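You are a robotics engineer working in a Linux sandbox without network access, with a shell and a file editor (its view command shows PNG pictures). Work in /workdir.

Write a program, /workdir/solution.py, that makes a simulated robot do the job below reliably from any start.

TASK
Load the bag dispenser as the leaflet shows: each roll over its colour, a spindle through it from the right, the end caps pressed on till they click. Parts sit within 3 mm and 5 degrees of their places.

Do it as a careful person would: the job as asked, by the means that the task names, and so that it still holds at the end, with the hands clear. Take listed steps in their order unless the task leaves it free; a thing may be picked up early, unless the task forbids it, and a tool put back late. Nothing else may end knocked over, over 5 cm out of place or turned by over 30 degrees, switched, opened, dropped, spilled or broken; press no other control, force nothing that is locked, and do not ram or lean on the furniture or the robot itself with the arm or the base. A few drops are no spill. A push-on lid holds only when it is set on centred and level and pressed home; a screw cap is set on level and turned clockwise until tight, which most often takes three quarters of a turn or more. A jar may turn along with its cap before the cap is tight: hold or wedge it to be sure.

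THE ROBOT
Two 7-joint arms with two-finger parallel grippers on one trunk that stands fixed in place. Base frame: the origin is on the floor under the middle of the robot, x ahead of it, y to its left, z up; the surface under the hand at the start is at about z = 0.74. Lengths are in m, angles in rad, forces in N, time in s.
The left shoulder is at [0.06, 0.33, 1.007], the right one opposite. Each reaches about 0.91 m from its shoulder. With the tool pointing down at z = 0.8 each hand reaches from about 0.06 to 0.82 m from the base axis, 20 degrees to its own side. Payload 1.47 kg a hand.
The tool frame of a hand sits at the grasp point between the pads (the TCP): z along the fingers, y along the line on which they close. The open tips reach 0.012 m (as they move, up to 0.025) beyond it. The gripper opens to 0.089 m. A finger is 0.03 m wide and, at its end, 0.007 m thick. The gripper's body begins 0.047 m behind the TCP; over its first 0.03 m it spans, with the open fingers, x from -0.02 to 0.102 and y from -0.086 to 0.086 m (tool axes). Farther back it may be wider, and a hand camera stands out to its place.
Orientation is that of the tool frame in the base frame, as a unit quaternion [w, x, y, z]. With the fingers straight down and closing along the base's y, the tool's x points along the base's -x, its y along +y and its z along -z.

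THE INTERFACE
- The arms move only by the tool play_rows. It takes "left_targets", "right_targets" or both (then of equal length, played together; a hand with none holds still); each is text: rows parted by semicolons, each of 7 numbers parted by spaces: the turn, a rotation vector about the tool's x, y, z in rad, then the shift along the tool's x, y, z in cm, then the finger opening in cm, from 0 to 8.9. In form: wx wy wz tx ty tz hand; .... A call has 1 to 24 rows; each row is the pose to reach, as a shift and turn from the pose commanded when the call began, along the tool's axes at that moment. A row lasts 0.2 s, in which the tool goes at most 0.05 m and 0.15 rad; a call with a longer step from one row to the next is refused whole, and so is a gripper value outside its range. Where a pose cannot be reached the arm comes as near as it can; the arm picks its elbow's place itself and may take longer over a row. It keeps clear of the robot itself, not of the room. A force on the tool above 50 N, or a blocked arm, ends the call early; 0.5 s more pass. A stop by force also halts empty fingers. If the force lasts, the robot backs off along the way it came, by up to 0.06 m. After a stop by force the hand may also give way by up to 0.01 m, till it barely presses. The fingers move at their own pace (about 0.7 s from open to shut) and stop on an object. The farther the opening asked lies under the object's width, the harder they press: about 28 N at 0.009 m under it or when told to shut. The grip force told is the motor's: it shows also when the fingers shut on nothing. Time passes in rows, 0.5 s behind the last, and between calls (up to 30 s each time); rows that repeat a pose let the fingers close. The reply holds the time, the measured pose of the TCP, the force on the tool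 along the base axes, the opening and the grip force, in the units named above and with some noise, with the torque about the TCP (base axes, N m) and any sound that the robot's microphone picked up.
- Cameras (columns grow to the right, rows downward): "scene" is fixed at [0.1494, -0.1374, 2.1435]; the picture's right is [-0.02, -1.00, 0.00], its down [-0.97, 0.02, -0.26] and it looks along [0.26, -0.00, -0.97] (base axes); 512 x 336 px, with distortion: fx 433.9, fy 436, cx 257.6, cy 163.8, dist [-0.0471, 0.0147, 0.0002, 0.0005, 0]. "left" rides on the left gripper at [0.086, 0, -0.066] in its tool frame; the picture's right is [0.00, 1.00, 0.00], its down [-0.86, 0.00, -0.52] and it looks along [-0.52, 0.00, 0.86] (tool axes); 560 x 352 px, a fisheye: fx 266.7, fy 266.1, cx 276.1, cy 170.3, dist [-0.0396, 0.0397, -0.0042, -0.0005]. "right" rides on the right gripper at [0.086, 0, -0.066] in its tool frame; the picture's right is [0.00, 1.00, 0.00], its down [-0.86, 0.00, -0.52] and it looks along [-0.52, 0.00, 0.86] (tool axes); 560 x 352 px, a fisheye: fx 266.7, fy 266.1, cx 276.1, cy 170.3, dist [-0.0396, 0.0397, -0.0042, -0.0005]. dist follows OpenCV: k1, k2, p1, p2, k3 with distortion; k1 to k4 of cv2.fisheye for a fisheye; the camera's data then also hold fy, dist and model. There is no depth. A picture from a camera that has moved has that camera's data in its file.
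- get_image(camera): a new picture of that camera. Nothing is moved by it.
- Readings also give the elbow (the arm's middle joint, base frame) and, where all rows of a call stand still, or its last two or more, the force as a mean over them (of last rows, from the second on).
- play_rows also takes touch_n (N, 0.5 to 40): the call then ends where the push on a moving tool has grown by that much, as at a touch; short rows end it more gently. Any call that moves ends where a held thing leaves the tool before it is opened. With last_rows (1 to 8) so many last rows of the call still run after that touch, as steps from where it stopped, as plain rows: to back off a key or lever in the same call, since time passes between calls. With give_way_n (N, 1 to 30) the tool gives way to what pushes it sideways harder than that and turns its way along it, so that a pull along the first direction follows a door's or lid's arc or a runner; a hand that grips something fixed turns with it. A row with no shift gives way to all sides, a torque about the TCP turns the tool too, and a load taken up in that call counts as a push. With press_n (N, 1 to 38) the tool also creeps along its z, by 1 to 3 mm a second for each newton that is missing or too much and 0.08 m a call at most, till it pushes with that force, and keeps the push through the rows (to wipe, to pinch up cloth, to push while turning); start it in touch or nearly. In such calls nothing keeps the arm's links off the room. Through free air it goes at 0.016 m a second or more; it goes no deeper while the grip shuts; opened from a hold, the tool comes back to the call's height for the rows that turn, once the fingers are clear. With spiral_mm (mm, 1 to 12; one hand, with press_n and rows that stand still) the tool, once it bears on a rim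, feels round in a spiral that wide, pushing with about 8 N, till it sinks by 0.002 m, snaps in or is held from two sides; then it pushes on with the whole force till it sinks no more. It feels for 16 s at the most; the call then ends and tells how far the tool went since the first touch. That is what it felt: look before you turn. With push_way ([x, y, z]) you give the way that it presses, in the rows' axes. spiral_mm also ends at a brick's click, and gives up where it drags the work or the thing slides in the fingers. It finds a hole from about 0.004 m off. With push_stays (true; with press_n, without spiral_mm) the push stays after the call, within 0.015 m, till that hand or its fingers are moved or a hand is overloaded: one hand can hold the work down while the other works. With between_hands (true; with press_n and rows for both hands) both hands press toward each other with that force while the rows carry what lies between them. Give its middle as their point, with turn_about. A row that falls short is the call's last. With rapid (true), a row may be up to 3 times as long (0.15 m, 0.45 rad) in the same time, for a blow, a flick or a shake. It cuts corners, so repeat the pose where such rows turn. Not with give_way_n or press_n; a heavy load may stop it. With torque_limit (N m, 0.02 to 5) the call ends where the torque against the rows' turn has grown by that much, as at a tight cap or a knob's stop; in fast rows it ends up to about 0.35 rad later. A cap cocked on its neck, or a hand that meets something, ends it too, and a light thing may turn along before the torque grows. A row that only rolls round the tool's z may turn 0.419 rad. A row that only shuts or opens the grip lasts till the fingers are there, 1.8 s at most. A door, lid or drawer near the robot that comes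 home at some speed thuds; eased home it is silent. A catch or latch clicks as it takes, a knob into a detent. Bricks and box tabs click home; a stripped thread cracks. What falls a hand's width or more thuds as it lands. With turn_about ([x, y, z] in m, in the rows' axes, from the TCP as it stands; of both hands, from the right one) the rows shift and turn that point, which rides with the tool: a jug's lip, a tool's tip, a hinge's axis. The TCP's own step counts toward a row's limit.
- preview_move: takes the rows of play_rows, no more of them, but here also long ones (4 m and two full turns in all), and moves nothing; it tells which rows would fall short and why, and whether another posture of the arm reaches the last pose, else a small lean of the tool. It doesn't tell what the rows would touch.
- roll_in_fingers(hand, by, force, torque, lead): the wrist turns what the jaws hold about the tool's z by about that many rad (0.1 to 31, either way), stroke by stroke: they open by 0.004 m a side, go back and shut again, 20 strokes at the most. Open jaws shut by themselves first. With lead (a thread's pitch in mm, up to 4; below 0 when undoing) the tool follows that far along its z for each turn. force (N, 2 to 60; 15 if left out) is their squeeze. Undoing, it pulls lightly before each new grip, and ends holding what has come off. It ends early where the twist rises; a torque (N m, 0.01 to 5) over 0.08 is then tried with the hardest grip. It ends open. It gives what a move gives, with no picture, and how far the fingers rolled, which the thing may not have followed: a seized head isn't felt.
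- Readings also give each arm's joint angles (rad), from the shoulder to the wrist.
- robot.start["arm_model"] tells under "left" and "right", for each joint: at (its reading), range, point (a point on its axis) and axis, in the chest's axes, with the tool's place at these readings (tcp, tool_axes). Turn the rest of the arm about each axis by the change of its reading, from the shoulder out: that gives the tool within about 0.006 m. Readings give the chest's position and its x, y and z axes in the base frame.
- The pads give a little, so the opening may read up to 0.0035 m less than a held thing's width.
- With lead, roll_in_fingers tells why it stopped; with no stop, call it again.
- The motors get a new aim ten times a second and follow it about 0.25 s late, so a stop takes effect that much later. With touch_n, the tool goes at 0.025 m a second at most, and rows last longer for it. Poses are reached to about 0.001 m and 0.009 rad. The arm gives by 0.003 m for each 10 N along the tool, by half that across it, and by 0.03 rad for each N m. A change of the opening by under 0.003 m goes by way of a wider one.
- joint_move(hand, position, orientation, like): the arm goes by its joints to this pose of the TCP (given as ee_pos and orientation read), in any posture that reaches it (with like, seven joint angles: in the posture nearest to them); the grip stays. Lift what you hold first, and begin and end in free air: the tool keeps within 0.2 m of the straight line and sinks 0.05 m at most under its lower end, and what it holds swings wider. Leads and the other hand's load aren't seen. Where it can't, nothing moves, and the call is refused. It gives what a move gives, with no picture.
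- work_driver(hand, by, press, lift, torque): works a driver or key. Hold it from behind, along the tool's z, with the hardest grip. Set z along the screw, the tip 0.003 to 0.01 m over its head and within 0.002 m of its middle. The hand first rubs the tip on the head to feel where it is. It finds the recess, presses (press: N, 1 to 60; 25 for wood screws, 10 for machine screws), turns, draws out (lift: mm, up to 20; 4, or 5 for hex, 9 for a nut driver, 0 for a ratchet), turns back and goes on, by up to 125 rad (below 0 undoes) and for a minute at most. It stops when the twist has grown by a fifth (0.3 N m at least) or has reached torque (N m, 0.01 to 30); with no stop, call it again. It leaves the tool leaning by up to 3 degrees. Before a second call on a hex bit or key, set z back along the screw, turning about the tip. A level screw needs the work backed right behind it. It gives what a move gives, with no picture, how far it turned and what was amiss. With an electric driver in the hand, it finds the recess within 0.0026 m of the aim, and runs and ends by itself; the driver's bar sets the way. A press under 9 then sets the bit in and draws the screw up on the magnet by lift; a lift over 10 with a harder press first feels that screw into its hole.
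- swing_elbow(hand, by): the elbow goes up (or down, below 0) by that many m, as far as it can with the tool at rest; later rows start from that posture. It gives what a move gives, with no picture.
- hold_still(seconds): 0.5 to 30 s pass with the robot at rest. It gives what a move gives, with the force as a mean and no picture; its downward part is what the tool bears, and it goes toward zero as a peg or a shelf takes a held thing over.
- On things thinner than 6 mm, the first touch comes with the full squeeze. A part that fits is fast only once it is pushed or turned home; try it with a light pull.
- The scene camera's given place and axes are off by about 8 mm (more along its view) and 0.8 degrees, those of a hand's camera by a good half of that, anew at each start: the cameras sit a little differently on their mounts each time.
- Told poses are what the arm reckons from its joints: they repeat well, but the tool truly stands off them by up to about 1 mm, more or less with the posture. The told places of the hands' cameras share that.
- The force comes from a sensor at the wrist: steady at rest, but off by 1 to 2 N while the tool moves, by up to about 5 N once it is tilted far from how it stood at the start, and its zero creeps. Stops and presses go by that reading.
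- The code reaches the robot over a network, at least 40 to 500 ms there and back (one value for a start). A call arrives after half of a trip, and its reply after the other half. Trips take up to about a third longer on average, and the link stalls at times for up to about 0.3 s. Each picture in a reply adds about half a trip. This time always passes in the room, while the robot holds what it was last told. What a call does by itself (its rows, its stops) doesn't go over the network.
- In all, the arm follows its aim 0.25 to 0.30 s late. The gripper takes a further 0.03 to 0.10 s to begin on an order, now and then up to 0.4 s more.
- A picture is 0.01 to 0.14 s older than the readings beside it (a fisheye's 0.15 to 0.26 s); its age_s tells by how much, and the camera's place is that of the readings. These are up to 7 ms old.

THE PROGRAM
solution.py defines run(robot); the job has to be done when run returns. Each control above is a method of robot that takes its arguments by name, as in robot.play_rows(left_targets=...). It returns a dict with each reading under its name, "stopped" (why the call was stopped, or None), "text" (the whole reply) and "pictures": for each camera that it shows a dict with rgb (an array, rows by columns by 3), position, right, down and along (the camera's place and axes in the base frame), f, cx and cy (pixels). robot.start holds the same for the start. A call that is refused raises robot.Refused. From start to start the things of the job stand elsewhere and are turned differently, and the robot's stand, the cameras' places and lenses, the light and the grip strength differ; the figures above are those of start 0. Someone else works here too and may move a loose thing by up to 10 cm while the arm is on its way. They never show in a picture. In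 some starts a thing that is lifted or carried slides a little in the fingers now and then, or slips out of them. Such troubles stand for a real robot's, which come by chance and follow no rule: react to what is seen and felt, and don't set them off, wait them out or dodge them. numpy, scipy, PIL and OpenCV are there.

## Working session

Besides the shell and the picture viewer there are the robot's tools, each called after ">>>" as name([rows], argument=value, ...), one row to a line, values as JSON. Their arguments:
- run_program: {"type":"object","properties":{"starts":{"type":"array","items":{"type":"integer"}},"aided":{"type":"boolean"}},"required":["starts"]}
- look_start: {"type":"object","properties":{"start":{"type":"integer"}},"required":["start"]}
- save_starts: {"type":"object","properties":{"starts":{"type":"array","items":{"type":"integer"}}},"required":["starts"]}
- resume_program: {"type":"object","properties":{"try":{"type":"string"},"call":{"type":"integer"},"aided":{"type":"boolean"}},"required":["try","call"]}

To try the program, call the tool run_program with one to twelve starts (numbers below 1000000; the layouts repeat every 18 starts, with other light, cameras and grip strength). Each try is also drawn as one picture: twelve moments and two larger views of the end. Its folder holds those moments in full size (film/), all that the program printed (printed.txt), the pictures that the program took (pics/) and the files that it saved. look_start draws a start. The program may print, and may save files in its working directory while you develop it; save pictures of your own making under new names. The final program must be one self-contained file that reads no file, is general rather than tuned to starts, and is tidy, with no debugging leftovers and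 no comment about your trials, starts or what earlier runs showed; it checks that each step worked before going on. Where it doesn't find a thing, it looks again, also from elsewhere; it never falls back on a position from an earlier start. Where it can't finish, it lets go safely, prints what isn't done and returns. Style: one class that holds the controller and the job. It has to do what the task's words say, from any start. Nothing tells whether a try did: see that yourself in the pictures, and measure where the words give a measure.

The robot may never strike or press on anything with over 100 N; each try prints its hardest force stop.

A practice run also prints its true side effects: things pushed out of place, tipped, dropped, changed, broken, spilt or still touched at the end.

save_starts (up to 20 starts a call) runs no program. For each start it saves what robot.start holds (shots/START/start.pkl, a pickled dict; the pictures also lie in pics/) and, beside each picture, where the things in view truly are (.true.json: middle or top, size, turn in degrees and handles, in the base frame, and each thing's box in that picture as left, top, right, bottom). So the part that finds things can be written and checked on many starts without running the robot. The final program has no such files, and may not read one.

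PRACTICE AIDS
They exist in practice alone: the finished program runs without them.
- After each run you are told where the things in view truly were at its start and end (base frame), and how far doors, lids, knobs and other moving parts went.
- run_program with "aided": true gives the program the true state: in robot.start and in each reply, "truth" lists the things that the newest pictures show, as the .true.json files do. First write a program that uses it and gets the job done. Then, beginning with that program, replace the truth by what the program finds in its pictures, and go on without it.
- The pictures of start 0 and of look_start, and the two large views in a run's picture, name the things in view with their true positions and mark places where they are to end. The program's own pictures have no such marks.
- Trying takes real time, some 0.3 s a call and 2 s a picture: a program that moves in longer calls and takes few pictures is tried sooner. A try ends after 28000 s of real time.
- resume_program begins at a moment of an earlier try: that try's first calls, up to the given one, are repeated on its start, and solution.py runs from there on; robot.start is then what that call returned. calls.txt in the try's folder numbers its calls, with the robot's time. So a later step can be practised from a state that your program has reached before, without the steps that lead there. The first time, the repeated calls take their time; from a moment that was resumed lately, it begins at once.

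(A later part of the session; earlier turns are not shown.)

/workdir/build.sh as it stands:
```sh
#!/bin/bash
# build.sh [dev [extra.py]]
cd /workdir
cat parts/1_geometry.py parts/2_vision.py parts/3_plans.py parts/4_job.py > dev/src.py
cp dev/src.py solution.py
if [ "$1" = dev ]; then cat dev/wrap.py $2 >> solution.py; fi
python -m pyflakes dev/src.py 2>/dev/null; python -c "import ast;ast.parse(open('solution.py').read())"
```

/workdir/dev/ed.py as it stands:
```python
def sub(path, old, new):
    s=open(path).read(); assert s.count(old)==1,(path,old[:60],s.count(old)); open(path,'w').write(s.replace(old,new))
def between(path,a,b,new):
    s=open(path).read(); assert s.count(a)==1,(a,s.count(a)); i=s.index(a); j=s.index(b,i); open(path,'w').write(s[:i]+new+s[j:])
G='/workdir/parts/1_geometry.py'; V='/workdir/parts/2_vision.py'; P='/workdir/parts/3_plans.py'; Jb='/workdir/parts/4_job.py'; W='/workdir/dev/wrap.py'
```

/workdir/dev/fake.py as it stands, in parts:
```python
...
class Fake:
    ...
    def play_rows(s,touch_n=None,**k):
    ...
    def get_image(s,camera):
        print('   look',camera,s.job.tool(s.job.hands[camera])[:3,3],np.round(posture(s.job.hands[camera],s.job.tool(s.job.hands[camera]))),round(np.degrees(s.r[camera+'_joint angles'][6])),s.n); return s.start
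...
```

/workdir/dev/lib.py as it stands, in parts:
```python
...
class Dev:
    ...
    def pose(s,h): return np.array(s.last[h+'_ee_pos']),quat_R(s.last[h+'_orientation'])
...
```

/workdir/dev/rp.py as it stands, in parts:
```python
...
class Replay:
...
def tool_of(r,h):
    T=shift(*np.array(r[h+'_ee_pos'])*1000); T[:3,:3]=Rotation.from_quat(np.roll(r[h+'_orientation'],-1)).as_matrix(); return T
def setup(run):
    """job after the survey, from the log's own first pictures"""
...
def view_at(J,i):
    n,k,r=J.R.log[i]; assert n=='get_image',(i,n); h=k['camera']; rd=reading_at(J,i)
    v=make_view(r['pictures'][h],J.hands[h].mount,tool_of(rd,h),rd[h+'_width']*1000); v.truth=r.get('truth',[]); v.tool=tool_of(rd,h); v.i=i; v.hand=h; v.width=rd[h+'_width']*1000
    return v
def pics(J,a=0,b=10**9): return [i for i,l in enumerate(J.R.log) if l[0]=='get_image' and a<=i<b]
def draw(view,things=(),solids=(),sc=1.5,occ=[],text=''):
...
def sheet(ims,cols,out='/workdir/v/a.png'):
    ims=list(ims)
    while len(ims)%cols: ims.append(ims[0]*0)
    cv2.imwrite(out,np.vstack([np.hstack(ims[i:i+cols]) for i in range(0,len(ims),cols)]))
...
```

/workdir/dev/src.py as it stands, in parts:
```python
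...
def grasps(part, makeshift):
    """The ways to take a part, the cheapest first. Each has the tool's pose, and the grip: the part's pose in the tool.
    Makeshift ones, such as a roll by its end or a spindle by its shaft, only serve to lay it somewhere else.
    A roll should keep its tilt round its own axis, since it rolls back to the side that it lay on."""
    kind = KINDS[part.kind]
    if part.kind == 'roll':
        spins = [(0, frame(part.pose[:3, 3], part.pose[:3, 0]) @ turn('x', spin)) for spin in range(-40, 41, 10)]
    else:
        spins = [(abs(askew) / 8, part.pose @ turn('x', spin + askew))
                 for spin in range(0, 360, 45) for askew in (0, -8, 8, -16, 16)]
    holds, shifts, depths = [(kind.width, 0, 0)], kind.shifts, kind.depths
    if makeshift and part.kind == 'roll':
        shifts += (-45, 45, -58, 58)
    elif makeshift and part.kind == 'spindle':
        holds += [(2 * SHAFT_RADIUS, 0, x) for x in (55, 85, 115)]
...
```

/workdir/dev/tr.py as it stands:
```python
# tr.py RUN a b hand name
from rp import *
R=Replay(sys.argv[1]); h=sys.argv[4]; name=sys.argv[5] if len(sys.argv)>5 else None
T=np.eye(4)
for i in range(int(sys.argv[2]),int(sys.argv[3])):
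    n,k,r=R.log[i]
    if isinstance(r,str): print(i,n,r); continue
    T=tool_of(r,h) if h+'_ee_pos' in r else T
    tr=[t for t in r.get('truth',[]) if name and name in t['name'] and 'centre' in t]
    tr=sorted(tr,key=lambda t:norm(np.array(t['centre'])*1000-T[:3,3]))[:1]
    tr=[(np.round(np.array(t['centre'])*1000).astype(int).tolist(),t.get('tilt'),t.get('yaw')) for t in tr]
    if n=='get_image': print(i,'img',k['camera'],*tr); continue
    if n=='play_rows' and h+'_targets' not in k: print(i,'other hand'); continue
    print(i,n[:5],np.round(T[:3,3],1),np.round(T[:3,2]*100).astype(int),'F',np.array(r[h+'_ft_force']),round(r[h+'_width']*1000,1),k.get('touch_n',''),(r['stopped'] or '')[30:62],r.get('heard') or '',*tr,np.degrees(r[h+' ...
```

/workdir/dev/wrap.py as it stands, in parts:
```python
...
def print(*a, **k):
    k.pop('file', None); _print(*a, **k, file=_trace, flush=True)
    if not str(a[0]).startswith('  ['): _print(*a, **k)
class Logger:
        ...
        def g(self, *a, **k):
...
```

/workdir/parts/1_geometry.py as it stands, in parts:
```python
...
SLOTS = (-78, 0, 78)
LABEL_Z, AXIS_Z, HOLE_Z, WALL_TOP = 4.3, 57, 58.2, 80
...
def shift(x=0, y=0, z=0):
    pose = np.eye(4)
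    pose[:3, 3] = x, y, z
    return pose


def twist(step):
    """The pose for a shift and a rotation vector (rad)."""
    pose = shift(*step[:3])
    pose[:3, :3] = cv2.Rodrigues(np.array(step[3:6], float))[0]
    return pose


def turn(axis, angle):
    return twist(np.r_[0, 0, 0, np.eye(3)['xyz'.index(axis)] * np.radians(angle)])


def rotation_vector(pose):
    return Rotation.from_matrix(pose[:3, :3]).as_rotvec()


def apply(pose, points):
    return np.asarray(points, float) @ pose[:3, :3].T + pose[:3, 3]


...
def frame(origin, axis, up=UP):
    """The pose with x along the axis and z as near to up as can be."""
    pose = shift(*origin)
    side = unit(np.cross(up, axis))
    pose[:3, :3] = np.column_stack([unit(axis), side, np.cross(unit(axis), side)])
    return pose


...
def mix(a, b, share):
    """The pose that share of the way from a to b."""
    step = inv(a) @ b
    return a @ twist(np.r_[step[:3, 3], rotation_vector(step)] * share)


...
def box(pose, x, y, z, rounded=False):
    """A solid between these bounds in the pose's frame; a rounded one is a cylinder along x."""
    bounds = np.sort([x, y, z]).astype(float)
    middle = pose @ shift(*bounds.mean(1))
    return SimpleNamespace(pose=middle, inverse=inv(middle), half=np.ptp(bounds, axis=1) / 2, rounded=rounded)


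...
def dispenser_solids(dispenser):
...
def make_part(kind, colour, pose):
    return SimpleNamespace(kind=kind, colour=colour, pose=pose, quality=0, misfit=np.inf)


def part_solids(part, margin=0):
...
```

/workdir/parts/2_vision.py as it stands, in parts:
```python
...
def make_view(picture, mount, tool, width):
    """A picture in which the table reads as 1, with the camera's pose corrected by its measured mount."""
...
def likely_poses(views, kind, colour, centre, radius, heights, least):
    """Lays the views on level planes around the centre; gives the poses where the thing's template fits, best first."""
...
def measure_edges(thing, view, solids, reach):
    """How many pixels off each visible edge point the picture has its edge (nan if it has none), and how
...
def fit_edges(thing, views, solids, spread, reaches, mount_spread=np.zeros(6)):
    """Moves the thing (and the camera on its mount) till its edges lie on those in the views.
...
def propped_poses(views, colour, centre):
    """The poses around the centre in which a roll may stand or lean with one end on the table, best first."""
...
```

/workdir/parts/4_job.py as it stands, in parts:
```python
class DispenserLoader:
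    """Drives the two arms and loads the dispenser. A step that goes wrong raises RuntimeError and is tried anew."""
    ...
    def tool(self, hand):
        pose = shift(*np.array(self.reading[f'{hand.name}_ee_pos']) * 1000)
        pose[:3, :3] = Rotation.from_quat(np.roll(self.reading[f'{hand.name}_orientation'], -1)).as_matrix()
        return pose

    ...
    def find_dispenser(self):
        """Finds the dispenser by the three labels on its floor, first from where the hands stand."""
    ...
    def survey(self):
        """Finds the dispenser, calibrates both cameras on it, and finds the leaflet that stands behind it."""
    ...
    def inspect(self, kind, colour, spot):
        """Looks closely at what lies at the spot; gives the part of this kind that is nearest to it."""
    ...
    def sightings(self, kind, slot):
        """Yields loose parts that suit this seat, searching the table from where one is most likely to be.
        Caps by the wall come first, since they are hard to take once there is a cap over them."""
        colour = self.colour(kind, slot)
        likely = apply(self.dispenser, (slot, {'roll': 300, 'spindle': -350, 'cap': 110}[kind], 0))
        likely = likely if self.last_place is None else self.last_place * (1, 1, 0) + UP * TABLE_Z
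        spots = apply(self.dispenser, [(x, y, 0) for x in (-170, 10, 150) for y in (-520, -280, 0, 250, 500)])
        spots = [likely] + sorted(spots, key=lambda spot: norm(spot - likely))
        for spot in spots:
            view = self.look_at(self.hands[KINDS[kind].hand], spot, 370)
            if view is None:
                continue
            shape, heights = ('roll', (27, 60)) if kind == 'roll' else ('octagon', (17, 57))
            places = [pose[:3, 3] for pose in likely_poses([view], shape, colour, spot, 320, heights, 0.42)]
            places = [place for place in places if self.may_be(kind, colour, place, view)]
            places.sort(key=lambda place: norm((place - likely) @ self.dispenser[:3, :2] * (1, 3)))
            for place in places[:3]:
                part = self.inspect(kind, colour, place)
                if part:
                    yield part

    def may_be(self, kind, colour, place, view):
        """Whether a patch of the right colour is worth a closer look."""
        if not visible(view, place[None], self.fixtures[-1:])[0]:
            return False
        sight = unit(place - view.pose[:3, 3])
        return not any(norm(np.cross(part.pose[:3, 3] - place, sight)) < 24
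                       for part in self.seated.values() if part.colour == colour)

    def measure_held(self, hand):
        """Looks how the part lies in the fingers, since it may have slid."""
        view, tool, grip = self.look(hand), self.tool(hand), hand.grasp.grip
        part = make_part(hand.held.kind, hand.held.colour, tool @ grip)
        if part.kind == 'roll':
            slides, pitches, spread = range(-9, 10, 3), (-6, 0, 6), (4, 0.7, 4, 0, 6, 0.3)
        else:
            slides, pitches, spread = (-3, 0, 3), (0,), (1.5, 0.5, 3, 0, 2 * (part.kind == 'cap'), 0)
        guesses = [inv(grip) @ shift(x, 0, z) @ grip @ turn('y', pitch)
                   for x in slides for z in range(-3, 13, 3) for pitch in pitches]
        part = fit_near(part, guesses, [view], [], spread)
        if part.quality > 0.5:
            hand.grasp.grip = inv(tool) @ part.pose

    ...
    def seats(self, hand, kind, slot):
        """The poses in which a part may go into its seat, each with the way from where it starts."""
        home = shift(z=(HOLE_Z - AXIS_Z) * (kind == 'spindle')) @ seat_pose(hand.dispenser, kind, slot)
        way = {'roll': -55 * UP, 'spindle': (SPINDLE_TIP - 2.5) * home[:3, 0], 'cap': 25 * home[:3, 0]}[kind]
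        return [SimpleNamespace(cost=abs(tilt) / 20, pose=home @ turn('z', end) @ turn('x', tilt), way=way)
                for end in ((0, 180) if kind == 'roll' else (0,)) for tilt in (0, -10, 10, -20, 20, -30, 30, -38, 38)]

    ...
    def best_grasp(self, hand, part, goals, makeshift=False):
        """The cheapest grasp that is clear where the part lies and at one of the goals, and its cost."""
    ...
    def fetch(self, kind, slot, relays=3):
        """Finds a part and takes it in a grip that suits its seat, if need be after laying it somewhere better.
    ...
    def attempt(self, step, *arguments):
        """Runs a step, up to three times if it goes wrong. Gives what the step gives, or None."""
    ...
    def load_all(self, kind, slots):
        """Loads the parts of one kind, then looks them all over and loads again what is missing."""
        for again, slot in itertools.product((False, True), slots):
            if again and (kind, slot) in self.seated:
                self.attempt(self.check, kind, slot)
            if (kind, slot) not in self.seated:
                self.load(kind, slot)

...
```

```bash
cd /workdir/dev && cat > e54.py <<'EOF'
from ed import *
sub(P, '''for spin in range(-40, 41, 10)]''', '''for spin in range(0, 360, 10)]''')
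sub(Jb, '''        if part.kind == 'roll':
            return part_solids(part) + [box(level, (-60, 60), (-70, 70), (-40, -20))]
''', '''        if part.kind == 'roll':
            return part_solids(part) + [box(level, (-60, 60), (-70, 70), (-40, -20))] * int(abs(level[2, 0]) < 0.2)
''')
between(Jb, '''            places = [pose[:3, 3] for pose in likely_poses([view], shape''', '''                part = self.inspect(kind, colour, place)''',
'''            poses = likely_poses([view], shape, colour, spot, 320, heights, 0.42)
            poses.sort(key=lambda pose: norm((pose[:3, 3] - likely) @ self.dispenser[:3, :2] * (1, 3)))
            poses += propped_poses([view], colour, spot)[:1] if kind == 'roll' else []
            for place in [pose[:3, 3] for pose in poses if self.may_be(kind, colour, pose[:3, 3], view)][:4]:
''')
EOF
python e54.py; cat > inject2.py <<'EOF'


# ================= development only: drops each roll near the wall, and ends after the rolls
_play, _approach, _init = DispenserLoader.play, DispenserLoader.approach, DispenserLoader.__init__
def init(self, robot):
    _init(self, robot)
    self.rng = np.random.default_rng(int(robot.start['pictures']['left']['rgb'].sum())); self.dropped = []; self.drop_at = None
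def approach(self, hand, goals):
    if hand.held.colour not in self.dropped: self.dropped.append(hand.held.colour); self.drop_at = self.rng.uniform(50, 135)
    try: return _approach(self, hand, goals)
    finally: self.drop_at = None
def play(self, hand, poses, touch=0):
    if self.drop_at is not None and hand.held and len(poses) > 4:
        ys = [apply(inv(self.dispenser), (p @ hand.grasp.grip)[:3, 3])[1] for p in poses]
        n = next((i for i, y in enumerate(ys) if y < self.drop_at), None)
        if n:
            last = mix(poses[n - 1], poses[n], (ys[n - 1] - self.drop_at) / (ys[n - 1] - ys[n])); self.drop_at = None
            _play(self, hand, poses[:n] + [last])
            self.robot.play_rows(**{hand.name + '_targets': ';'.join(['0 0 0 0 0 0 %.1f' % (hand.grasp.width / 10 + 1.5)] * 6)})
            self.robot.get_image(camera=hand.name)
            t = [t for t in self.robot.truth if t['name'].startswith(hand.held.colour + ' bag')]
            print('dropped', hand.held.colour, 'call', len(self.robot.log), *[(apply(inv(self.dispenser), np.array(t['centre']) * 1000).round(), t.get('tilt')) for t in t])
            return _play(self, hand, [hand.aim] * 3)
    return _play(self, hand, poses, touch)
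DispenserLoader.__init__, DispenserLoader.approach, DispenserLoader.play = init, approach, play
def job(robot):
    J = DispenserLoader(robot); J.attempt(J.survey); J.load_all('roll', SLOTS[::-1]); print('seated', len(J.seated))
EOF
cd ..; awk 'length>120' parts/*; ./build.sh dev dev/inject2.py; cd dev; cat > t51.py <<'EOF'
from rp import *
J=setup('024_start75'); h=J.hands['left']
for x,y,pitch,yaw in [(84,148,90,10),(0,110,90,100),(-100,105,90,200),(0,120,60,-90),(50,125,45,-90),(-50,130,35,-70),(200,120,90,0),(0,0,90,0)]:
    axis=(turn('z',yaw)@turn('y',-pitch+.1))[:3,0]
    part=make_part('roll','blue',J.dispenser@frame((x,y,70*axis[2]+23*norm(axis[:2])),axis)); J.loose=[part]
    t=time.time(); g,c=J.best_grasp(h,part,J.seats(h,'roll',78)); print(x,y,pitch,'%.1f'%c,g and (g.tool[:3,2],g.grip[:3,3]),'%.1fs'%(time.time()-t))
EOF
python t51.py
```

```text
84 148 90 2.8 (array([ 0.76,  0.  , -0.64]), array([-0.  ,  0.  ,  7.41])) 0.1s
0 110 90 2.9 (array([-0.13, -0.76, -0.64]), array([0.  , 0.  , 7.41])) 0.1s
-100 105 90 2.9 (array([ 0.  , -0.77, -0.64]), array([0.  , 0.  , 7.41])) 0.1s
0 120 60 2.9 (array([ 0.  , -0.5 , -0.87]), array([-15.  ,  -0.  ,   7.41])) 1.4s
50 125 45 2.9 (array([ 0.  , -0.26, -0.97]), array([-15.  ,  -0.  ,   7.41])) 2.8s
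-50 130 35 3.0 (array([ 0.03, -0.08, -1.  ]), array([-15.  ,  -0.  ,   7.41])) 2.8s
200 120 90 3.5 (array([ 0.76,  0.  , -0.64]), array([-0.  ,  0.  , 12.41])) 0.1s
0 0 90 2.8 (array([ 0.75, -0.13, -0.64]), array([-0.  ,  0.  ,  7.41])) 0.1s
```

>>> run_program(starts=[78,79,80,81,82,83], aided=true)

```text
start 78: the program ran to its end; ended at 1198 s after 598 calls; force stops 0; side effects: none; picture: runs/025_start78/film.png
truly, at the start (base frame, m): green bag roll middle [0.559, 0.155, 0.769], turned 26.0 degrees; spindle middle [0.525, -0.44, 0.761], turned -7.0 degrees; black bag roll middle [0.419, 0.086, 0.769], turned 26.0 degrees; spindle middle [0.584, -0.448, 0.761], turned -7.0 degrees; blue bag roll middle [0.489, 0.121, 0.769], turned 26.0 degrees; spindle middle [0.642, -0.455, 0.761], turned 173.0 degrees; end cap middle [0.559, -0.017, 0.753], turned 66.0 degrees; end cap middle [0.574, -0.061, 0.753], turned 120.0 degrees; end cap middle [0.67, 0.011, 0.753], turned 71.0 degrees; roll board middle [0.489, 0.121, 0.744], turned -64.0 degrees
truly, at the end (base frame, m): green bag roll middle [0.533, -0.175, 0.797], turned 0.0 degrees; spindle middle [0.525, -0.44, 0.761], turned -7.0 degrees; black bag roll middle [0.609, -0.175, 0.797], turned 180.0 degrees; spindle middle [0.584, -0.448, 0.761], turned -7.0 degrees; blue bag roll middle [0.689, -0.175, 0.797], turned 180.0 degrees; spindle middle [0.642, -0.455, 0.761], turned 173.0 degrees; end cap middle [0.66, 0.314, 0.753], turned 111.0 degrees; end cap middle [0.574, -0.061, 0.753], turned 120.0 degrees; end cap middle [0.67, 0.011, 0.753], turned 71.0 degrees; roll board middle [0.488, 0.12, 0.744], turned -64.0 degrees; spindle rest middle [0.584, -0.44, 0.752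], turned -97.0 degrees; squeegee strip middle [0.575, -0.615, 0.747], turned -2.0 degrees; dispenser leaflet middle [0.839, -0.211, 0.873], turned -86.0 degrees; hair comb middle [0.575, -0.66, 0.754], turned 2.0 degrees; front castor middle [0.702, -0.609, 0.747], turned 3.0 degrees; front castor middle [0.7, -0.657, 0.747], turned -5.0 degrees
dropped blue call 43 (array([37., -5., 28.]), 90)
Trying again: the roll slipped out of the left hand.
dropped black call 92 (array([-57.,  32.,  70.]), 135)
Trying again: the roll slipped out of the left hand.
Trying again: the fingers did not close on the roll as they should.
Trying again: the right hand did not get there: out of reach.
Trying again: the right hand did not get there: stopped in row 3 (right hand): the held thing left the tool; the commanded pose is now the measured one.
Trying again: the left hand did not get there: out of reach.
Trying again: the left hand did not get there: out of reach.
Trying again: the fingers did not close on the roll as they should.
Trying again: the right hand did not get there: out of reach.
Trying again: the right hand did not get there: stopped in row 3 (right hand): the held thing left the tool; the commanded pose is now the measured one.
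Trying again: the fingers did not close on the roll as they should.
dropped green call 208 (array([-88., 129.,  64.]), 131)
Trying again: the roll slipped out of the left hand.
Trying again: the roll does not go down into its cradle.
Trying again: the roll does not go down into its cradle.
Trying again: the roll does not go down into its cradle.
Trying again: the roll slipped out of the left hand.
Trying again: the roll does not go down into its cradle.
Trying again: the roll does not go down into its cradle.
Trying again: the roll does not go down into its cradle.
Trying again: the roll does not go down into its cradle.
Trying again: the roll does not go down into its cradle.
seated 3
calls 599 pictures 162 cpu 185

start 79: the program ran to its end; ended at 883 s after 428 calls; force stops 0; side effects: none; picture: runs/025_start79/film.png
truly, at the start (base frame, m): green bag roll middle [0.676, 0.174, 0.769], turned 1.0 degrees; spindle middle [0.499, -0.383, 0.761], turned 16.0 degrees; black bag roll middle [0.52, 0.172, 0.769], turned 1.0 degrees; spindle middle [0.557, -0.366, 0.761], turned 16.0 degrees; blue bag roll middle [0.598, 0.173, 0.769], turned 1.0 degrees; spindle middle [0.613, -0.35, 0.761], turned -164.0 degrees; end cap middle [0.459, 0.03, 0.753], turned 50.0 degrees; end cap middle [0.636, -0.022, 0.753], turned 106.0 degrees; end cap middle [0.656, 0.067, 0.753], turned 102.0 degrees; yellow cloth middle [0.372, 0.636, 0.757], its own corners [[0.291, 0.663, 0.741], [0.308, 0.583, 0.741], [0.489, 0.588, 0.741], [0.344, 0.71, 0.769]], 28% lying open; pink cloth middle [0.542, 0.638, 0.759], its own corners [[0.475, 0.697, 0.741], [0.534, 0.651, 0.741], [0.563, 0.52, 0.741], [0.501, 0.695, 0.753]], 22% lying open; spindle rest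 middle [0.554, -0.359, 0.752], turned -74.0 degrees
truly, at the end (base frame, m): green bag roll middle [0.676, 0.174, 0.769], turned 1.0 degrees; spindle middle [0.499, -0.383, 0.761], turned 16.0 degrees; black bag roll middle [0.52, 0.172, 0.769], turned 1.0 degrees; spindle middle [0.557, -0.366, 0.761], turned 16.0 degrees; blue bag roll middle [0.598, 0.173, 0.769], turned 1.0 degrees; spindle middle [0.613, -0.35, 0.761], turned -164.0 degrees; end cap middle [0.459, 0.03, 0.753], turned 50.0 degrees; end cap middle [0.636, -0.022, 0.753], turned 106.0 degrees; end cap middle [0.656, 0.067, 0.753], turned 102.0 degrees; roll board middle [0.598, 0.173, 0.744], turned -89.0 degrees; squeegee strip middle [0.525, -0.565, 0.747], turned -2.0 degrees; hair comb middle [0.525, -0.61, 0.754], turned 2.0 degrees; dispenser leaflet middle [0.843, -0.104, 0.873], turned -94.0 degrees; spindle rest middle [0.554, -0.359, 0.752], turned -74.0 degrees; front castor middle [0.652, -0.559, 0.747], turned 3.0 degrees; front castor middle [0.65, -0.607, 0.747], turned -5.0 degrees
gufunc core with signature (n?,k),(k,m?)->(n?,m?) requires 1).
Trying again: matmul: Input operand 0 does not have enough dimensions (has 0, gufunc core with signature (n?,k),(k,m?)->(n?,m?) requires 1).
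Trying again: matmul: Input operand 0 does not have enough dimensions (has 0, gufunc core with signature (n?,k),(k,m?)->(n?,m?) requires 1).
Trying again: matmul: Input operand 0 does not have enough dimensions (has 0, gufunc core with signature (n?,k),(k,m?)->(n?,m?) requires 1).
Trying again: matmul: Input operand 0 does not have enough dimensions (has 0, gufunc core with signature (n?,k),(k,m?)->(n?,m?) requires 1).
Trying again: matmul: Input operand 0 does not have enough dimensions (has 0, gufunc core with signature (n?,k),(k,m?)->(n?,m?) requires 1).
Trying again: matmul: Input operand 0 does not have enough dimensions (has 0, gufunc core with signature (n?,k),(k,m?)->(n?,m?) requires 1).
Trying again: matmul: Input operand 0 does not have enough dimensions (has 0, gufunc core with signature (n?,k),(k,m?)->(n?,m?) requires 1).
Trying again: matmul: Input operand 0 does not have enough dimensions (has 0, gufunc core with signature (n?,k),(k,m?)->(n?,m?) requires 1).
Trying again: matmul: Input operand 0 does not have enough dimensions (has 0, gufunc core with signature (n?,k),(k,m?)->(n?,m?) requires 1).
Trying again: matmul: Input operand 0 does not have enough dimensions (has 0, gufunc core with signature (n?,k),(k,m?)->(n?,m?) requires 1).
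Trying again: matmul: Input operand 0 does not have enough dimensions (has 0, gufunc core with signature (n?,k),(k,m?)->(n?,m?) requires 1).
Trying again: matmul: Input operand 0 does not have enough dimensions (has 0, gufunc core with signature (n?,k),(k,m?)->(n?,m?) requires 1).
Trying again: matmul: Input operand 0 does not have enough dimensions (has 0, gufunc core with signature (n?,k),(k,m?)->(n?,m?) requires 1).
Trying again: matmul: Input operand 0 does not have enough dimensions (has 0, gufunc core with signature (n?,k),(k,m?)->(n?,m?) requires 1).
Trying again: matmul: Input operand 0 does not have enough dimensions (has 0, gufunc core with signature (n?,k),(k,m?)->(n?,m?) requires 1).
Trying again: matmul: Input operand 0 does not have enough dimensions (has 0, gufunc core with signature (n?,k),(k,m?)->(n?,m?) requires 1).
Trying again: matmul: Input operand 0 does not have enough dimensions (has 0, gufunc core with signature (n?,k),(k,m?)->(n?,m?) requires 1).
seated 0
calls 429 pictures 210 cpu 270

start 80: the program ran to its end; ended at 328 s after 183 calls; force stops 0; side effects: none; picture: runs/025_start80/film.png
truly, at the start (base frame, m): green bag roll middle [0.611, 0.169, 0.769], turned -23.0 degrees; spindle middle [0.376, -0.407, 0.761], turned 17.0 degrees; black bag roll middle [0.468, 0.23, 0.769], turned -23.0 degrees; spindle middle [0.433, -0.389, 0.761], turned 17.0 degrees; blue bag roll middle [0.539, 0.2, 0.769], turned -23.0 degrees; spindle middle [0.489, -0.371, 0.761], turned -162.0 degrees; end cap middle [0.369, -0.082, 0.753], turned 95.0 degrees; end cap middle [0.558, 0.006, 0.753], turned 96.0 degrees; end cap middle [0.618, 0.058, 0.753], turned 53.0 degrees; roll board middle [0.539, 0.2, 0.744],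 turned -113.0 degrees
truly, at the end (base frame, m): green bag roll middle [0.482, -0.127, 0.797], turned 180.0 degrees; spindle middle [0.376, -0.407, 0.761], turned 17.0 degrees; black bag roll middle [0.562, -0.126, 0.797], turned 0.0 degrees; spindle middle [0.433, -0.389, 0.761], turned 17.0 degrees; blue bag roll middle [0.638, -0.125, 0.797], turned -180.0 degrees; spindle middle [0.489, -0.371, 0.761], turned -162.0 degrees; end cap middle [0.369, -0.082, 0.753], turned 95.0 degrees; end cap middle [0.398, 0.056, 0.753], turned -123.0 degrees; end cap middle [0.618, 0.058, 0.753], turned 53.0 degrees; spindle rest middle [0.43, -0.382, 0.752], turned -73.0 degrees; squeegee strip middle [0.525, -0.565, 0.747], turned -2.0 degrees; hair comb middle [0.525, -0.61, 0.754], turned 2.0 degrees; dispenser leaflet middle [0.816, -0.131, 0.873], turned -99.0 degrees; front castor middle [0.652, -0.559, 0.747], turned 3.0 degrees; roll board middle [0.538, 0.2, 0.744], turned -113.0 degrees; front castor middle [0.65, -0.607, 0.747], turned -5.0 degrees
dropped blue call 44 (array([  2., 113.,  24.]), 90)
Trying again: the roll slipped out of the left hand.
dropped black call 92 (array([-33., 132.,  63.]), 130)
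Trying again: the roll slipped out of the left hand.
Trying again: the left hand did not get there: out of reach.
dropped green call 142 (array([-60.,  24.,  68.]), 131)
Trying again: the roll slipped out of the left hand.
seated 3
calls 184 pictures 49 cpu 29

start 81: the program ran to its end; ended at 1130 s after 513 calls; force stops 0; side effects: none; picture: runs/025_start81/film.png
truly, at the start (base frame, m): green bag roll middle [0.567, 0.175, 0.769], turned -19.0 degrees; spindle middle [0.446, -0.414, 0.761], turned 33.0 degrees; black bag roll middle [0.419, 0.226, 0.769], turned -19.0 degrees; spindle middle [0.497, -0.381, 0.761], turned 33.0 degrees; blue bag roll middle [0.493, 0.2, 0.769], turned -19.0 degrees; spindle middle [0.546, -0.349, 0.761], turned -147.0 degrees; end cap middle [0.435, 0.039, 0.753], turned 70.0 degrees; end cap middle [0.64, -0.009, 0.753], turned 102.0 degrees; end cap middle [0.582, 0.014, 0.753], turned 116.0 degrees; roll board middle [0.493, 0.2, 0.744], turned -109.0 degrees; spindle rest middle [0.492, -0.375, 0.752], turned -57.0 degrees; dispenser leaflet middle [0.787, -0.209, 0.873], turned -94.0 degrees; yellow cloth middle [0.372, 0.636, 0.757], its own corners [[0.291, 0.663, 0.741], [0.308, 0.583, 0.741], [0.489, 0.588, 0.741], [0.344, 0.71, 0.769]], 28% lying open; pink cloth middle [0.542, 0.638, 0.759], its own corners [[0.475, 0.697, 0.741], [0.534, 0.651, 0.741], [0.563, 0.52, 0.741], [0.501, 0.695, 0.753]], 22% lying open
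truly, at the end (base frame, m): green bag roll middle [0.567, 0.175, 0.769], turned -19.0 degrees; spindle middle [0.446, -0.414, 0.761], turned 33.0 degrees; black bag roll middle [0.419, 0.226, 0.769], turned -19.0 degrees; spindle middle [0.497, -0.381, 0.761], turned 33.0 degrees; blue bag roll middle [0.493, 0.2, 0.769], turned -19.0 degrees; spindle middle [0.546, -0.349, 0.761], turned -147.0 degrees; end cap middle [0.435, 0.039, 0.753], turned 70.0 degrees; end cap middle [0.64, -0.009, 0.753], turned 102.0 degrees; end cap middle [0.582, 0.014, 0.753], turned 116.0 degrees; roll board middle [0.493, 0.2, 0.744], turned -109.0 degrees; squeegee strip middle [0.525, -0.565, 0.747], turned -2.0 degrees; hair comb middle [0.525, -0.61, 0.754], turned 2.0 degrees; spindle rest middle [0.492, -0.375, 0.752], turned -57.0 degrees; front castor middle [0.652, -0.559, 0.747], turned 3.0 degrees; front castor middle [0.65, -0.607, 0.747], turned -5.0 degrees; sole plate middle [0.565, -0.726, 0.747], turned -180.0 degrees
gufunc core with signature (n?,k),(k,m?)->(n?,m?) requires 1).
Trying again: matmul: Input operand 0 does not have enough dimensions (has 0, gufunc core with signature (n?,k),(k,m?)->(n?,m?) requires 1).
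Trying again: matmul: Input operand 0 does not have enough dimensions (has 0, gufunc core with signature (n?,k),(k,m?)->(n?,m?) requires 1).
Trying again: matmul: Input operand 0 does not have enough dimensions (has 0, gufunc core with signature (n?,k),(k,m?)->(n?,m?) requires 1).
Trying again: matmul: Input operand 0 does not have enough dimensions (has 0, gufunc core with signature (n?,k),(k,m?)->(n?,m?) requires 1).
Trying again: matmul: Input operand 0 does not have enough dimensions (has 0, gufunc core with signature (n?,k),(k,m?)->(n?,m?) requires 1).
Trying again: matmul: Input operand 0 does not have enough dimensions (has 0, gufunc core with signature (n?,k),(k,m?)->(n?,m?) requires 1).
Trying again: matmul: Input operand 0 does not have enough dimensions (has 0, gufunc core with signature (n?,k),(k,m?)->(n?,m?) requires 1).
Trying again: matmul: Input operand 0 does not have enough dimensions (has 0, gufunc core with signature (n?,k),(k,m?)->(n?,m?) requires 1).
Trying again: matmul: Input operand 0 does not have enough dimensions (has 0, gufunc core with signature (n?,k),(k,m?)->(n?,m?) requires 1).
Trying again: matmul: Input operand 0 does not have enough dimensions (has 0, gufunc core with signature (n?,k),(k,m?)->(n?,m?) requires 1).
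Trying again: matmul: Input operand 0 does not have enough dimensions (has 0, gufunc core with signature (n?,k),(k,m?)->(n?,m?) requires 1).
Trying again: matmul: Input operand 0 does not have enough dimensions (has 0, gufunc core with signature (n?,k),(k,m?)->(n?,m?) requires 1).
Trying again: matmul: Input operand 0 does not have enough dimensions (has 0, gufunc core with signature (n?,k),(k,m?)->(n?,m?) requires 1).
Trying again: matmul: Input operand 0 does not have enough dimensions (has 0, gufunc core with signature (n?,k),(k,m?)->(n?,m?) requires 1).
Trying again: matmul: Input operand 0 does not have enough dimensions (has 0, gufunc core with signature (n?,k),(k,m?)->(n?,m?) requires 1).
Trying again: matmul: Input operand 0 does not have enough dimensions (has 0, gufunc core with signature (n?,k),(k,m?)->(n?,m?) requires 1).
Trying again: matmul: Input operand 0 does not have enough dimensions (has 0, gufunc core with signature (n?,k),(k,m?)->(n?,m?) requires 1).
seated 0
calls 514 pictures 248 cpu 388

start 82: the program ran to its end; ended at 329 s after 189 calls; force stops 0; side effects: none; picture: runs/025_start82/film.png
truly, at the start (base frame, m): green bag roll middle [0.599, 0.206, 0.769], turned 27.0 degrees; spindle middle [0.565, -0.329, 0.761], turned -19.0 degrees; black bag roll middle [0.46, 0.136, 0.769], turned 27.0 degrees; spindle middle [0.622, -0.348, 0.761], turned -19.0 degrees; blue bag roll middle [0.529, 0.171, 0.769], turned 27.0 degrees; spindle middle [0.678, -0.367, 0.761], turned 162.0 degrees; end cap middle [0.419, -0.068, 0.753], turned 118.0 degrees; end cap middle [0.539, 0.034, 0.753], turned 91.0 degrees; end cap middle [0.618, 0.014, 0.753], turned 81.0 degrees; roll board middle [0.529, 0.171, 0.744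], turned -63.0 degrees; spindle rest middle [0.624, -0.341, 0.752], turned -109.0 degrees
truly, at the end (base frame, m): green bag roll middle [0.533, -0.125, 0.797], turned 0.0 degrees; spindle middle [0.565, -0.329, 0.761], turned -19.0 degrees; black bag roll middle [0.609, -0.125, 0.797], turned -180.0 degrees; spindle middle [0.622, -0.348, 0.761], turned -19.0 degrees; blue bag roll middle [0.689, -0.126, 0.797], turned -180.0 degrees; spindle middle [0.678, -0.367, 0.761], turned 162.0 degrees; end cap middle [0.419, -0.068, 0.753], turned 118.0 degrees; end cap middle [0.539, 0.034, 0.753], turned 91.0 degrees; end cap middle [0.618, 0.014, 0.753], turned 81.0 degrees; spindle rest middle [0.624, -0.341, 0.752], turned -109.0 degrees; squeegee strip middle [0.575, -0.565, 0.747], turned -2.0 degrees; hair comb middle [0.575, -0.61, 0.754], turned 2.0 degrees; roll board middle [0.529, 0.171, 0.744], turned -63.0 degrees; dispenser leaflet middle [0.912, -0.163, 0.873], turned -93.0 degrees; front castor middle [0.702, -0.559, 0.747], turned 3.0 degrees; sole plate middle [0.615, -0.726, 0.747], turned -180.0 degrees
dropped blue call 42 (array([-38.,  22.,  67.]), 130)
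Trying again: the roll slipped out of the left hand.
Trying again: the left hand did not get there: out of reach.
dropped black call 92 (array([ -4., -19.,  65.]), 53)
Trying again: the roll slipped out of the left hand.
dropped green call 139 (array([-72.,  33.,  71.]), 44)
Trying again: the left hand did not get there: out of reach.
Trying again: the left hand did not get there: out of reach.
seated 3
calls 190 pictures 50 cpu 34

start 83: the program ran to its end; ended at 324 s after 200 calls; force stops 0; side effects: none; picture: runs/025_start83/film.png
truly, at the start (base frame, m): green bag roll middle [0.603, 0.204, 0.769], turned -2.0 degrees; spindle middle [0.431, -0.368, 0.761], turned 13.0 degrees; black bag roll middle [0.447, 0.21, 0.769], turned -2.0 degrees; spindle middle [0.49, -0.355, 0.761], turned 13.0 degrees; blue bag roll middle [0.525, 0.207, 0.769], turned -2.0 degrees; spindle middle [0.547, -0.342, 0.761], turned -167.0 degrees; end cap middle [0.491, 0.018, 0.753], turned 94.0 degrees; end cap middle [0.538, 0.073, 0.753], turned 114.0 degrees; end cap middle [0.696, -0.071, 0.753], turned 57.0 degrees; spindle rest middle [0.488, -0.348, 0.752], turned -77.0 degrees; roll board middle [0.525, 0.207, 0.744], turned -92.0 degrees
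truly, at the end (base frame, m): green bag roll middle [0.482, -0.126, 0.797], turned 0.0 degrees; spindle middle [0.431, -0.368, 0.761], turned 13.0 degrees; black bag roll middle [0.561, -0.125, 0.797], turned 0.0 degrees; spindle middle [0.49, -0.355, 0.761], turned 13.0 degrees; blue bag roll middle [0.638, -0.126, 0.797], turned 0.0 degrees; spindle middle [0.547, -0.342, 0.761], turned -167.0 degrees; end cap middle [0.373, 0.064, 0.753], turned -21.0 degrees; end cap middle [0.551, 0.132, 0.753], turned 144.0 degrees; end cap middle [0.696, -0.071, 0.753], turned 57.0 degrees; spindle rest middle [0.488, -0.348, 0.752], turned -77.0 degrees; squeegee strip middle [0.525, -0.565, 0.747], turned -2.0 degrees; hair comb middle [0.525, -0.61, 0.754], turned 2.0 degrees; front castor middle [0.652, -0.559, 0.747], turned 3.0 degrees; roll board middle [0.524, 0.207, 0.744], turned -92.0 degrees; front castor middle [0.65, -0.607, 0.747], turned -5.0 degrees; dispenser leaflet middle [0.856, -0.074, 0.873], turned -87.0 degrees
dropped blue call 42 (array([ 49., 111.,  73.]), 28)
Trying again: the roll does not go down into its cradle.
dropped black call 113 (array([-53., 136.,  63.]), 129)
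Trying again: the roll slipped out of the left hand.
Trying again: the left hand did not get there: out of reach.
dropped green call 161 (array([-24., 200.,  24.]), 90)
Trying again: the roll slipped out of the left hand.
seated 3
calls 201 pictures 52 cpu 32
```

```bash
cd /workdir/dev && cat > t52.py <<'EOF'
from rp import *
import traceback
R=Replay('025_start79'); J=DispenserLoader(R)
try:
    J.survey(); J.fetch('roll',78)
except ValueError: print(traceback.format_exc()[-1500:])
except End: print('end',R.i)
EOF
python t52.py; grep -n "!!" ../runs/025_start79/trace.txt | head -3 | cut -c1-150; for s in 80 82 83; do grep "out of reach" ../runs/025_start$s/trace.txt | grep '!!' | cut -c1-100; done
```

```text
1:  [1-14] calibrate ['right'] !! the right camera does not confirm the dispenser
3:  [14-27] calibrate ['right'] !! the right camera does not confirm the dispenser
5:  [27-40] calibrate ['right'] !! the right camera does not confirm the dispenser
  [142-143] set_down ['left'] !! the left hand did not get there: out of reachTraceback (most recent call last):
  File "/workdir/dev/t52.py", line 5, in <module>
    J.survey(); J.fetch('roll',78)
    ~~~~~~~~^^
  File "/workdir/dev/src.py", line 959, in survey
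    views = self.calibrate(self.hands[name])
  File "/workdir/dev/src.py", line 947, in calibrate
    raise RuntimeError(f'the {hand.name} camera does not confirm the dispenser')
RuntimeError: the right camera does not confirm the dispenser
```

```bash
cd /workdir/dev && cat > t53.py <<'EOF'
from rp import *
ims=[]
for run in ('025_start79','025_start81'):
    R=Replay(run); J=DispenserLoader(R); J.R=R
    J.find_dispenser(); print(run,J.dispenser[:3,3],np.degrees(rotation_vector(J.dispenser)),J.colours,R.i)
    I=pics(J,0,14); V=[view_at(J,i) for i in I]
    d=make_part('dispenser','label',J.dispenser.copy())
    c=fit_edges(d,V,dispenser_solids(J.dispenser),(10,10,0.3,0,0,3),(12,9,6,4,2,1,1,1),(6,6,6,.6,.6,.6))
    print(d.quality,d.pose[:3,3],c[:3,3],np.degrees(rotation_vector(c)),[measure_edges(d,v,dispenser_solids(d.pose),1).close.mean().round(2) for v in V])
    ims+=[draw(v,[d],sc=1,occ=dispenser_solids(d.pose)) for v in V[:6]]
sheet(ims[:6],3)
EOF
python t53.py
```

```text
025_start79 [ 546.75 -124.78  740.  ] [0.   0.   0.14] {-78: 'green', 0: 'black', 78: 'blue'} 1
0.3387096774193548 [ 545.47 -128.8   739.99] [-0.32  0.87  6.03] [ 0.41 -1.03  0.15] [np.float64(1.0), np.float64(0.76), np.float64(0.05), np.float64(0.04), np.float64(0.13), np.float64(0.09)]
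025_start81 [ 552.7  -132.29  740.  ] [0.   0.   0.26] {-78: 'green', 0: 'black', 78: 'blue'} 1
0.5515695067264574 [ 553.07 -132.23  740.01] [-2.03 -2.45  1.01] [-0.55  0.53 -1.11] [np.float64(1.0), np.float64(0.76), np.float64(0.74), np.float64(0.05), np.float64(0.21)]
```

View /workdir/v/a.png

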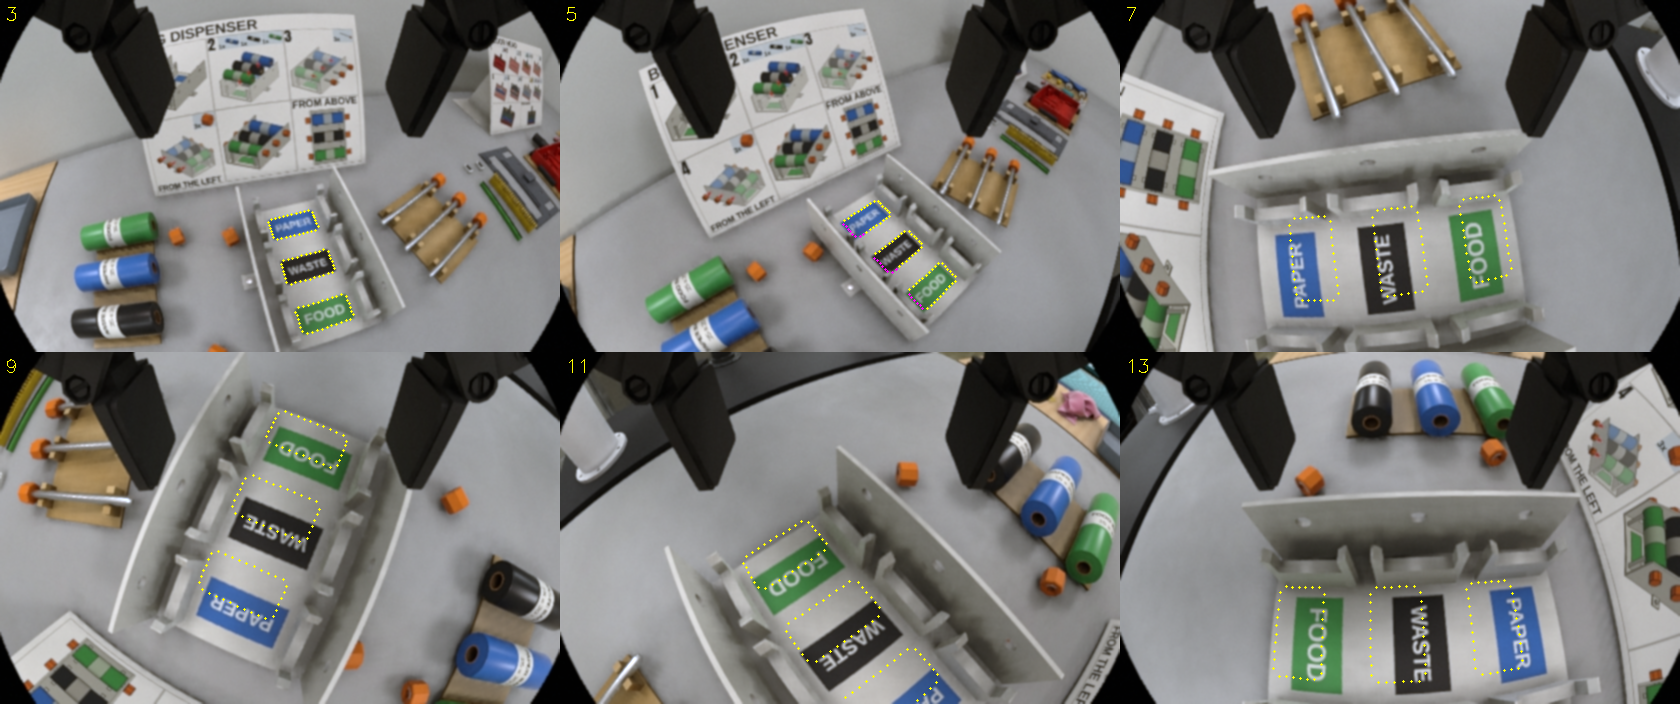

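```bash
cd /workdir/dev && cat > t54.py <<'EOF'
from rp import *
from multiprocessing import Pool
import os,copy
def fit(V,d0,mode):
    V=[copy.copy(v) for v in V]; d=d0.copy()
    if mode[0]: d=shift(z=-LABEL_Z)@likely_poses(V,'dispenser','label',d0[:2,3],45,[LABEL_Z],0)[0]
    D=make_part('dispenser','label',d)
    c=fit_edges(D,V,dispenser_solids(d),(10,10,0.3,0,0,3),mode[1],(6,6,6,.6,.6,.6))
    return D.quality,D.pose[:3,3]
MODES=[(0,(12,9,6,4,2,1,1,1)),(1,(12,9,6,4,2,1,1,1)),(1,(20,14,9,6,4,2,1,1,1)),(1,(26,18,12,9,6,4,2,1,1,1)),(0,(30,24,18,12,9,6,4,2,1,1,1))]
def one(run):
    R=Replay(run); J=DispenserLoader(R); J.R=R
    I=[i for i in pics(J,0,16) if R.log[i][1]['camera']=='right'][:6]
    if run in('025_start79','025_start81'): I=pics(J,0,14)
    out=[]; rng=np.random.default_rng(int(run.split('start')[1]))
    for extra in (0,1,1,1.7):
        m=twist(np.r_[rng.normal(0,4,3),np.radians(rng.normal(0,.45,3))]*extra)
        for h in J.hands.values(): h.mount=m
        V=[view_at(J,i) for i in I]
        v0=make_view(R.start['pictures']['right'],m,tool_of(R.start,'right'),89)
        P=likely_poses([v0],'dispenser','label',np.array([550,0]),450,[LABEL_Z],0.45)
        if not P: continue
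        d0=shift(z=-LABEL_Z)@P[0]
        out.append((extra,[fit(V,d0,mode)[0] for mode in MODES]))
    return out
if __name__=='__main__':
    runs=sorted(os.path.basename(os.path.dirname(f)) for f in glob.glob('/workdir/runs/0[12]*/log.pkl') if os.path.basename(os.path.dirname(f))>'016')
    with Pool(4) as P: O=P.map(one,runs)
    for e in (0,1,1.7):
        Q=np.array([q for o in O for x,q in o if x==e]); print(e,len(Q),'fails',(Q<0.8).sum(0),'min good',np.where(Q<0.8,1,Q).min(0))
EOF
time python t54.py
```

```text
0 44 fails [1 0 0 0 0] min good [0.9 0.9 0.9 0.9 0.9]
1 88 fails [21  3  0  0  0] min good [0.89 0.89 0.89 0.89 0.89]
1.7 44 fails [24  9  1  0  1] min good [0.97 0.9  0.9  0.9  0.89]
real	1m40.653s
user	3m15.645s
sys	0m2.682s
```

```bash
cd /workdir/dev && cat > e55.py <<'EOF'
from ed import *
between(Jb, '''        dispenser = make_part('dispenser', 'label', self.dispenser)
''', '''        if dispenser.quality < 0.8:''', '''        on_average = likely_poses(views, 'dispenser', 'label', self.dispenser[:2, 3], 45, [LABEL_Z], -1)[0]
        dispenser = make_part('dispenser', 'label', shift(z=-LABEL_Z) @ on_average)
        correction = fit_edges(dispenser, views, dispenser_solids(dispenser.pose), (10, 10, 0.3, 0, 0, 3),
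                               (26, 18, 12, 9, 6, 4, 2, 1, 1, 1), (6, 6, 6, 0.6, 0.6, 0.6))
''')
EOF
python e55.py; cd ..; ./build.sh dev dev/inject2.py; cd dev; for s in 80 83; do grep -B4 "^Trying again: the left hand did not" ../runs/025_start$s/trace.txt | cut -c1-170; done; python tr.py 025_start80 102 108 left black j | cut -c1-190
```

```text
  [84-84] best_grasp ['left', 'roll'] cost 0.1 grip [-0.   0.   7.4] axis [-100.    0.    0.] z [  -0.2   -0.4 -100. ] y [-92.1  38.9   0. ] (0.0s)
  [84-89] take ['left', 'roll']  (0.1s)
dropped black call 92 (array([-33., 132.,  63.]), 130)
Trying again: the roll slipped out of the left hand.
Trying again: the left hand did not get there: out of reach.
  [105-105] best_grasp ['left', 'roll'] cost 0.1 grip [-0.   0.   7.4] axis [-100.    0.    0.] z [  -0.    -0.6 -100. ] y [-100.     2.6    0. ] (0.0s)
  [105-110] take ['left', 'roll']  (0.1s)
dropped black call 113 (array([-53., 136.,  63.]), 129)
Trying again: the roll slipped out of the left hand.
Trying again: the left hand did not get there: out of reach.
102 play_ [469.5  71.1 807.1] [  -1   -1 -100] F [0.  0.3 0.4] 64.0    ([471, 69, 764], 90, -33.0) [ 73  23 -42 124  23  42  72]
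103 play_ [469.5  70.6 772.6] [  -1   -1 -100] F [-0.1  0.1  0.3] 64.0 5   ([471, 69, 764], 90, -33.0) [ 70  27 -38 124  28  38  69]
104 play_ [469.3  70.3 772.8] [   0    0 -100] F [0.  0.2 0.4] 47.3    ([470, 70, 764], 90, -33.0) [ 72  28 -40 124  29  38  69]
105 play_ [ 553.8 -113.1  867.7] [   0    0 -100] F [ 0.1  0.4 -0.6] 47.3    ([554, -114, 859], 90, -168.0) [ 51  45 -14  69  11  67 -45]
106 play_ [ 558.9 -123.7  859.7] [   0    0 -100] F [-0.2  0.2 -1. ] 47.3    ([559, -124, 851], 90, -174.0) [ 50  48 -12  64  10  68 -52]
107 img left ([559, -124, 851], 90, -174.0)
```

```bash
cd /workdir/dev && python tr.py 025_start80 89 99 left black j | cut -c1-190; python - <<'EOF'
from rp import *
R=Replay('025_start80')
for i in (93,94,95):
    n,k,r=R.log[i]
    if n=='play_rows': print(i,k['left_targets'].count(';')+1,k['left_targets'][-60:],r['stopped'])
EOF
python tr.py 025_start82 43 48 left blue j | cut -c1-190
```

```text
89 play_ [528.3  -7.1 866.1] [   0    0 -100] F [-0.1  0.  -1.3] 46.9    ([529, -8, 858], 90, -31.0) [ 56  28 -24  99  14  56 -71]
90 play_ [528.1  -7.2 866.5] [   0    0 -100] F [-0.3  0.   0.4] 62.3    ([525, 9, 803], 130, 95.0) [ 56  28 -24  99  14  56 -70]
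91 img left ([525, 9, 803], 130, 95.0)
92 play_ [535.7   1.4 878.6] [   1    0 -100] F [-0.1 13.5 17.6] 0.0    ([541, 12, 803], 129, 72.0) [ 56  28 -25  98  13  57 -71]
93 play_ [509.4 -74.7 997.5] [  -1    0 -100] F [0.  0.2 0.1] 88.9    ([475, 66, 764], 90, 147.0) [ 57  28 -21  76  10  78 -69]
94 play_ [ 517.9  -67.  1009.5] [   0   -1 -100] F [-0.3  0.2  0.2] 88.9    ([471, 69, 764], 90, -33.0) [ 56  28 -21  74  10  80 -70]
95 img left ([471, 69, 764], 90, -33.0)
96 play_ [447.9 -46.7 978.2] [   0    0 -100] F [0.1 0.  0.1] 88.9    ([471, 69, 764], 90, -33.0) [ 58  14 -16  99   4  68 -94]
97 img left ([471, 69, 764], 90, -33.0)
98 play_ [492.9 -40.6 979.2] [   0    0 -100] F [-0.2  0.2  0.1] 88.9    ([471, 69, 764], 90, -33.0) [ 67  22 -32  90  12  72   3]
93 5 ;-0.00720 -0.00048 0.14578 6.97533 0.92887 -13.07337 8.90000 None
94 2 ;0.00598 0.00207 -0.01480 -1.00524 -0.54890 -1.18467 8.90000 None
43 play_ [ 582.4   25.  1001.3] [   0    0 -100] F [ 0.5 -0.3 -0.5] 88.5    ([573, -103, 807], 130, -82.0) [ 65  36 -52  75  27  82 105]
44 play_ [ 586.5   32.2 1009.4] [   0    0 -100] F [ 0.1 -0.2  0. ] 88.5    ([573, -103, 807], 130, -82.0) [ 63  36 -52  73  27  84 105]
45 img left ([573, -103, 807], 130, -82.0)
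46 play_ [585.2 -50.2 969.1] [ 21 -16 -97] F [0.3 0.1 1. ] 88.5    ([573, -103, 807], 130, -82.0) [ 74  32 -49  88  31  57  93]
47 img left ([573, -103, 807], 130, -82.0)
```

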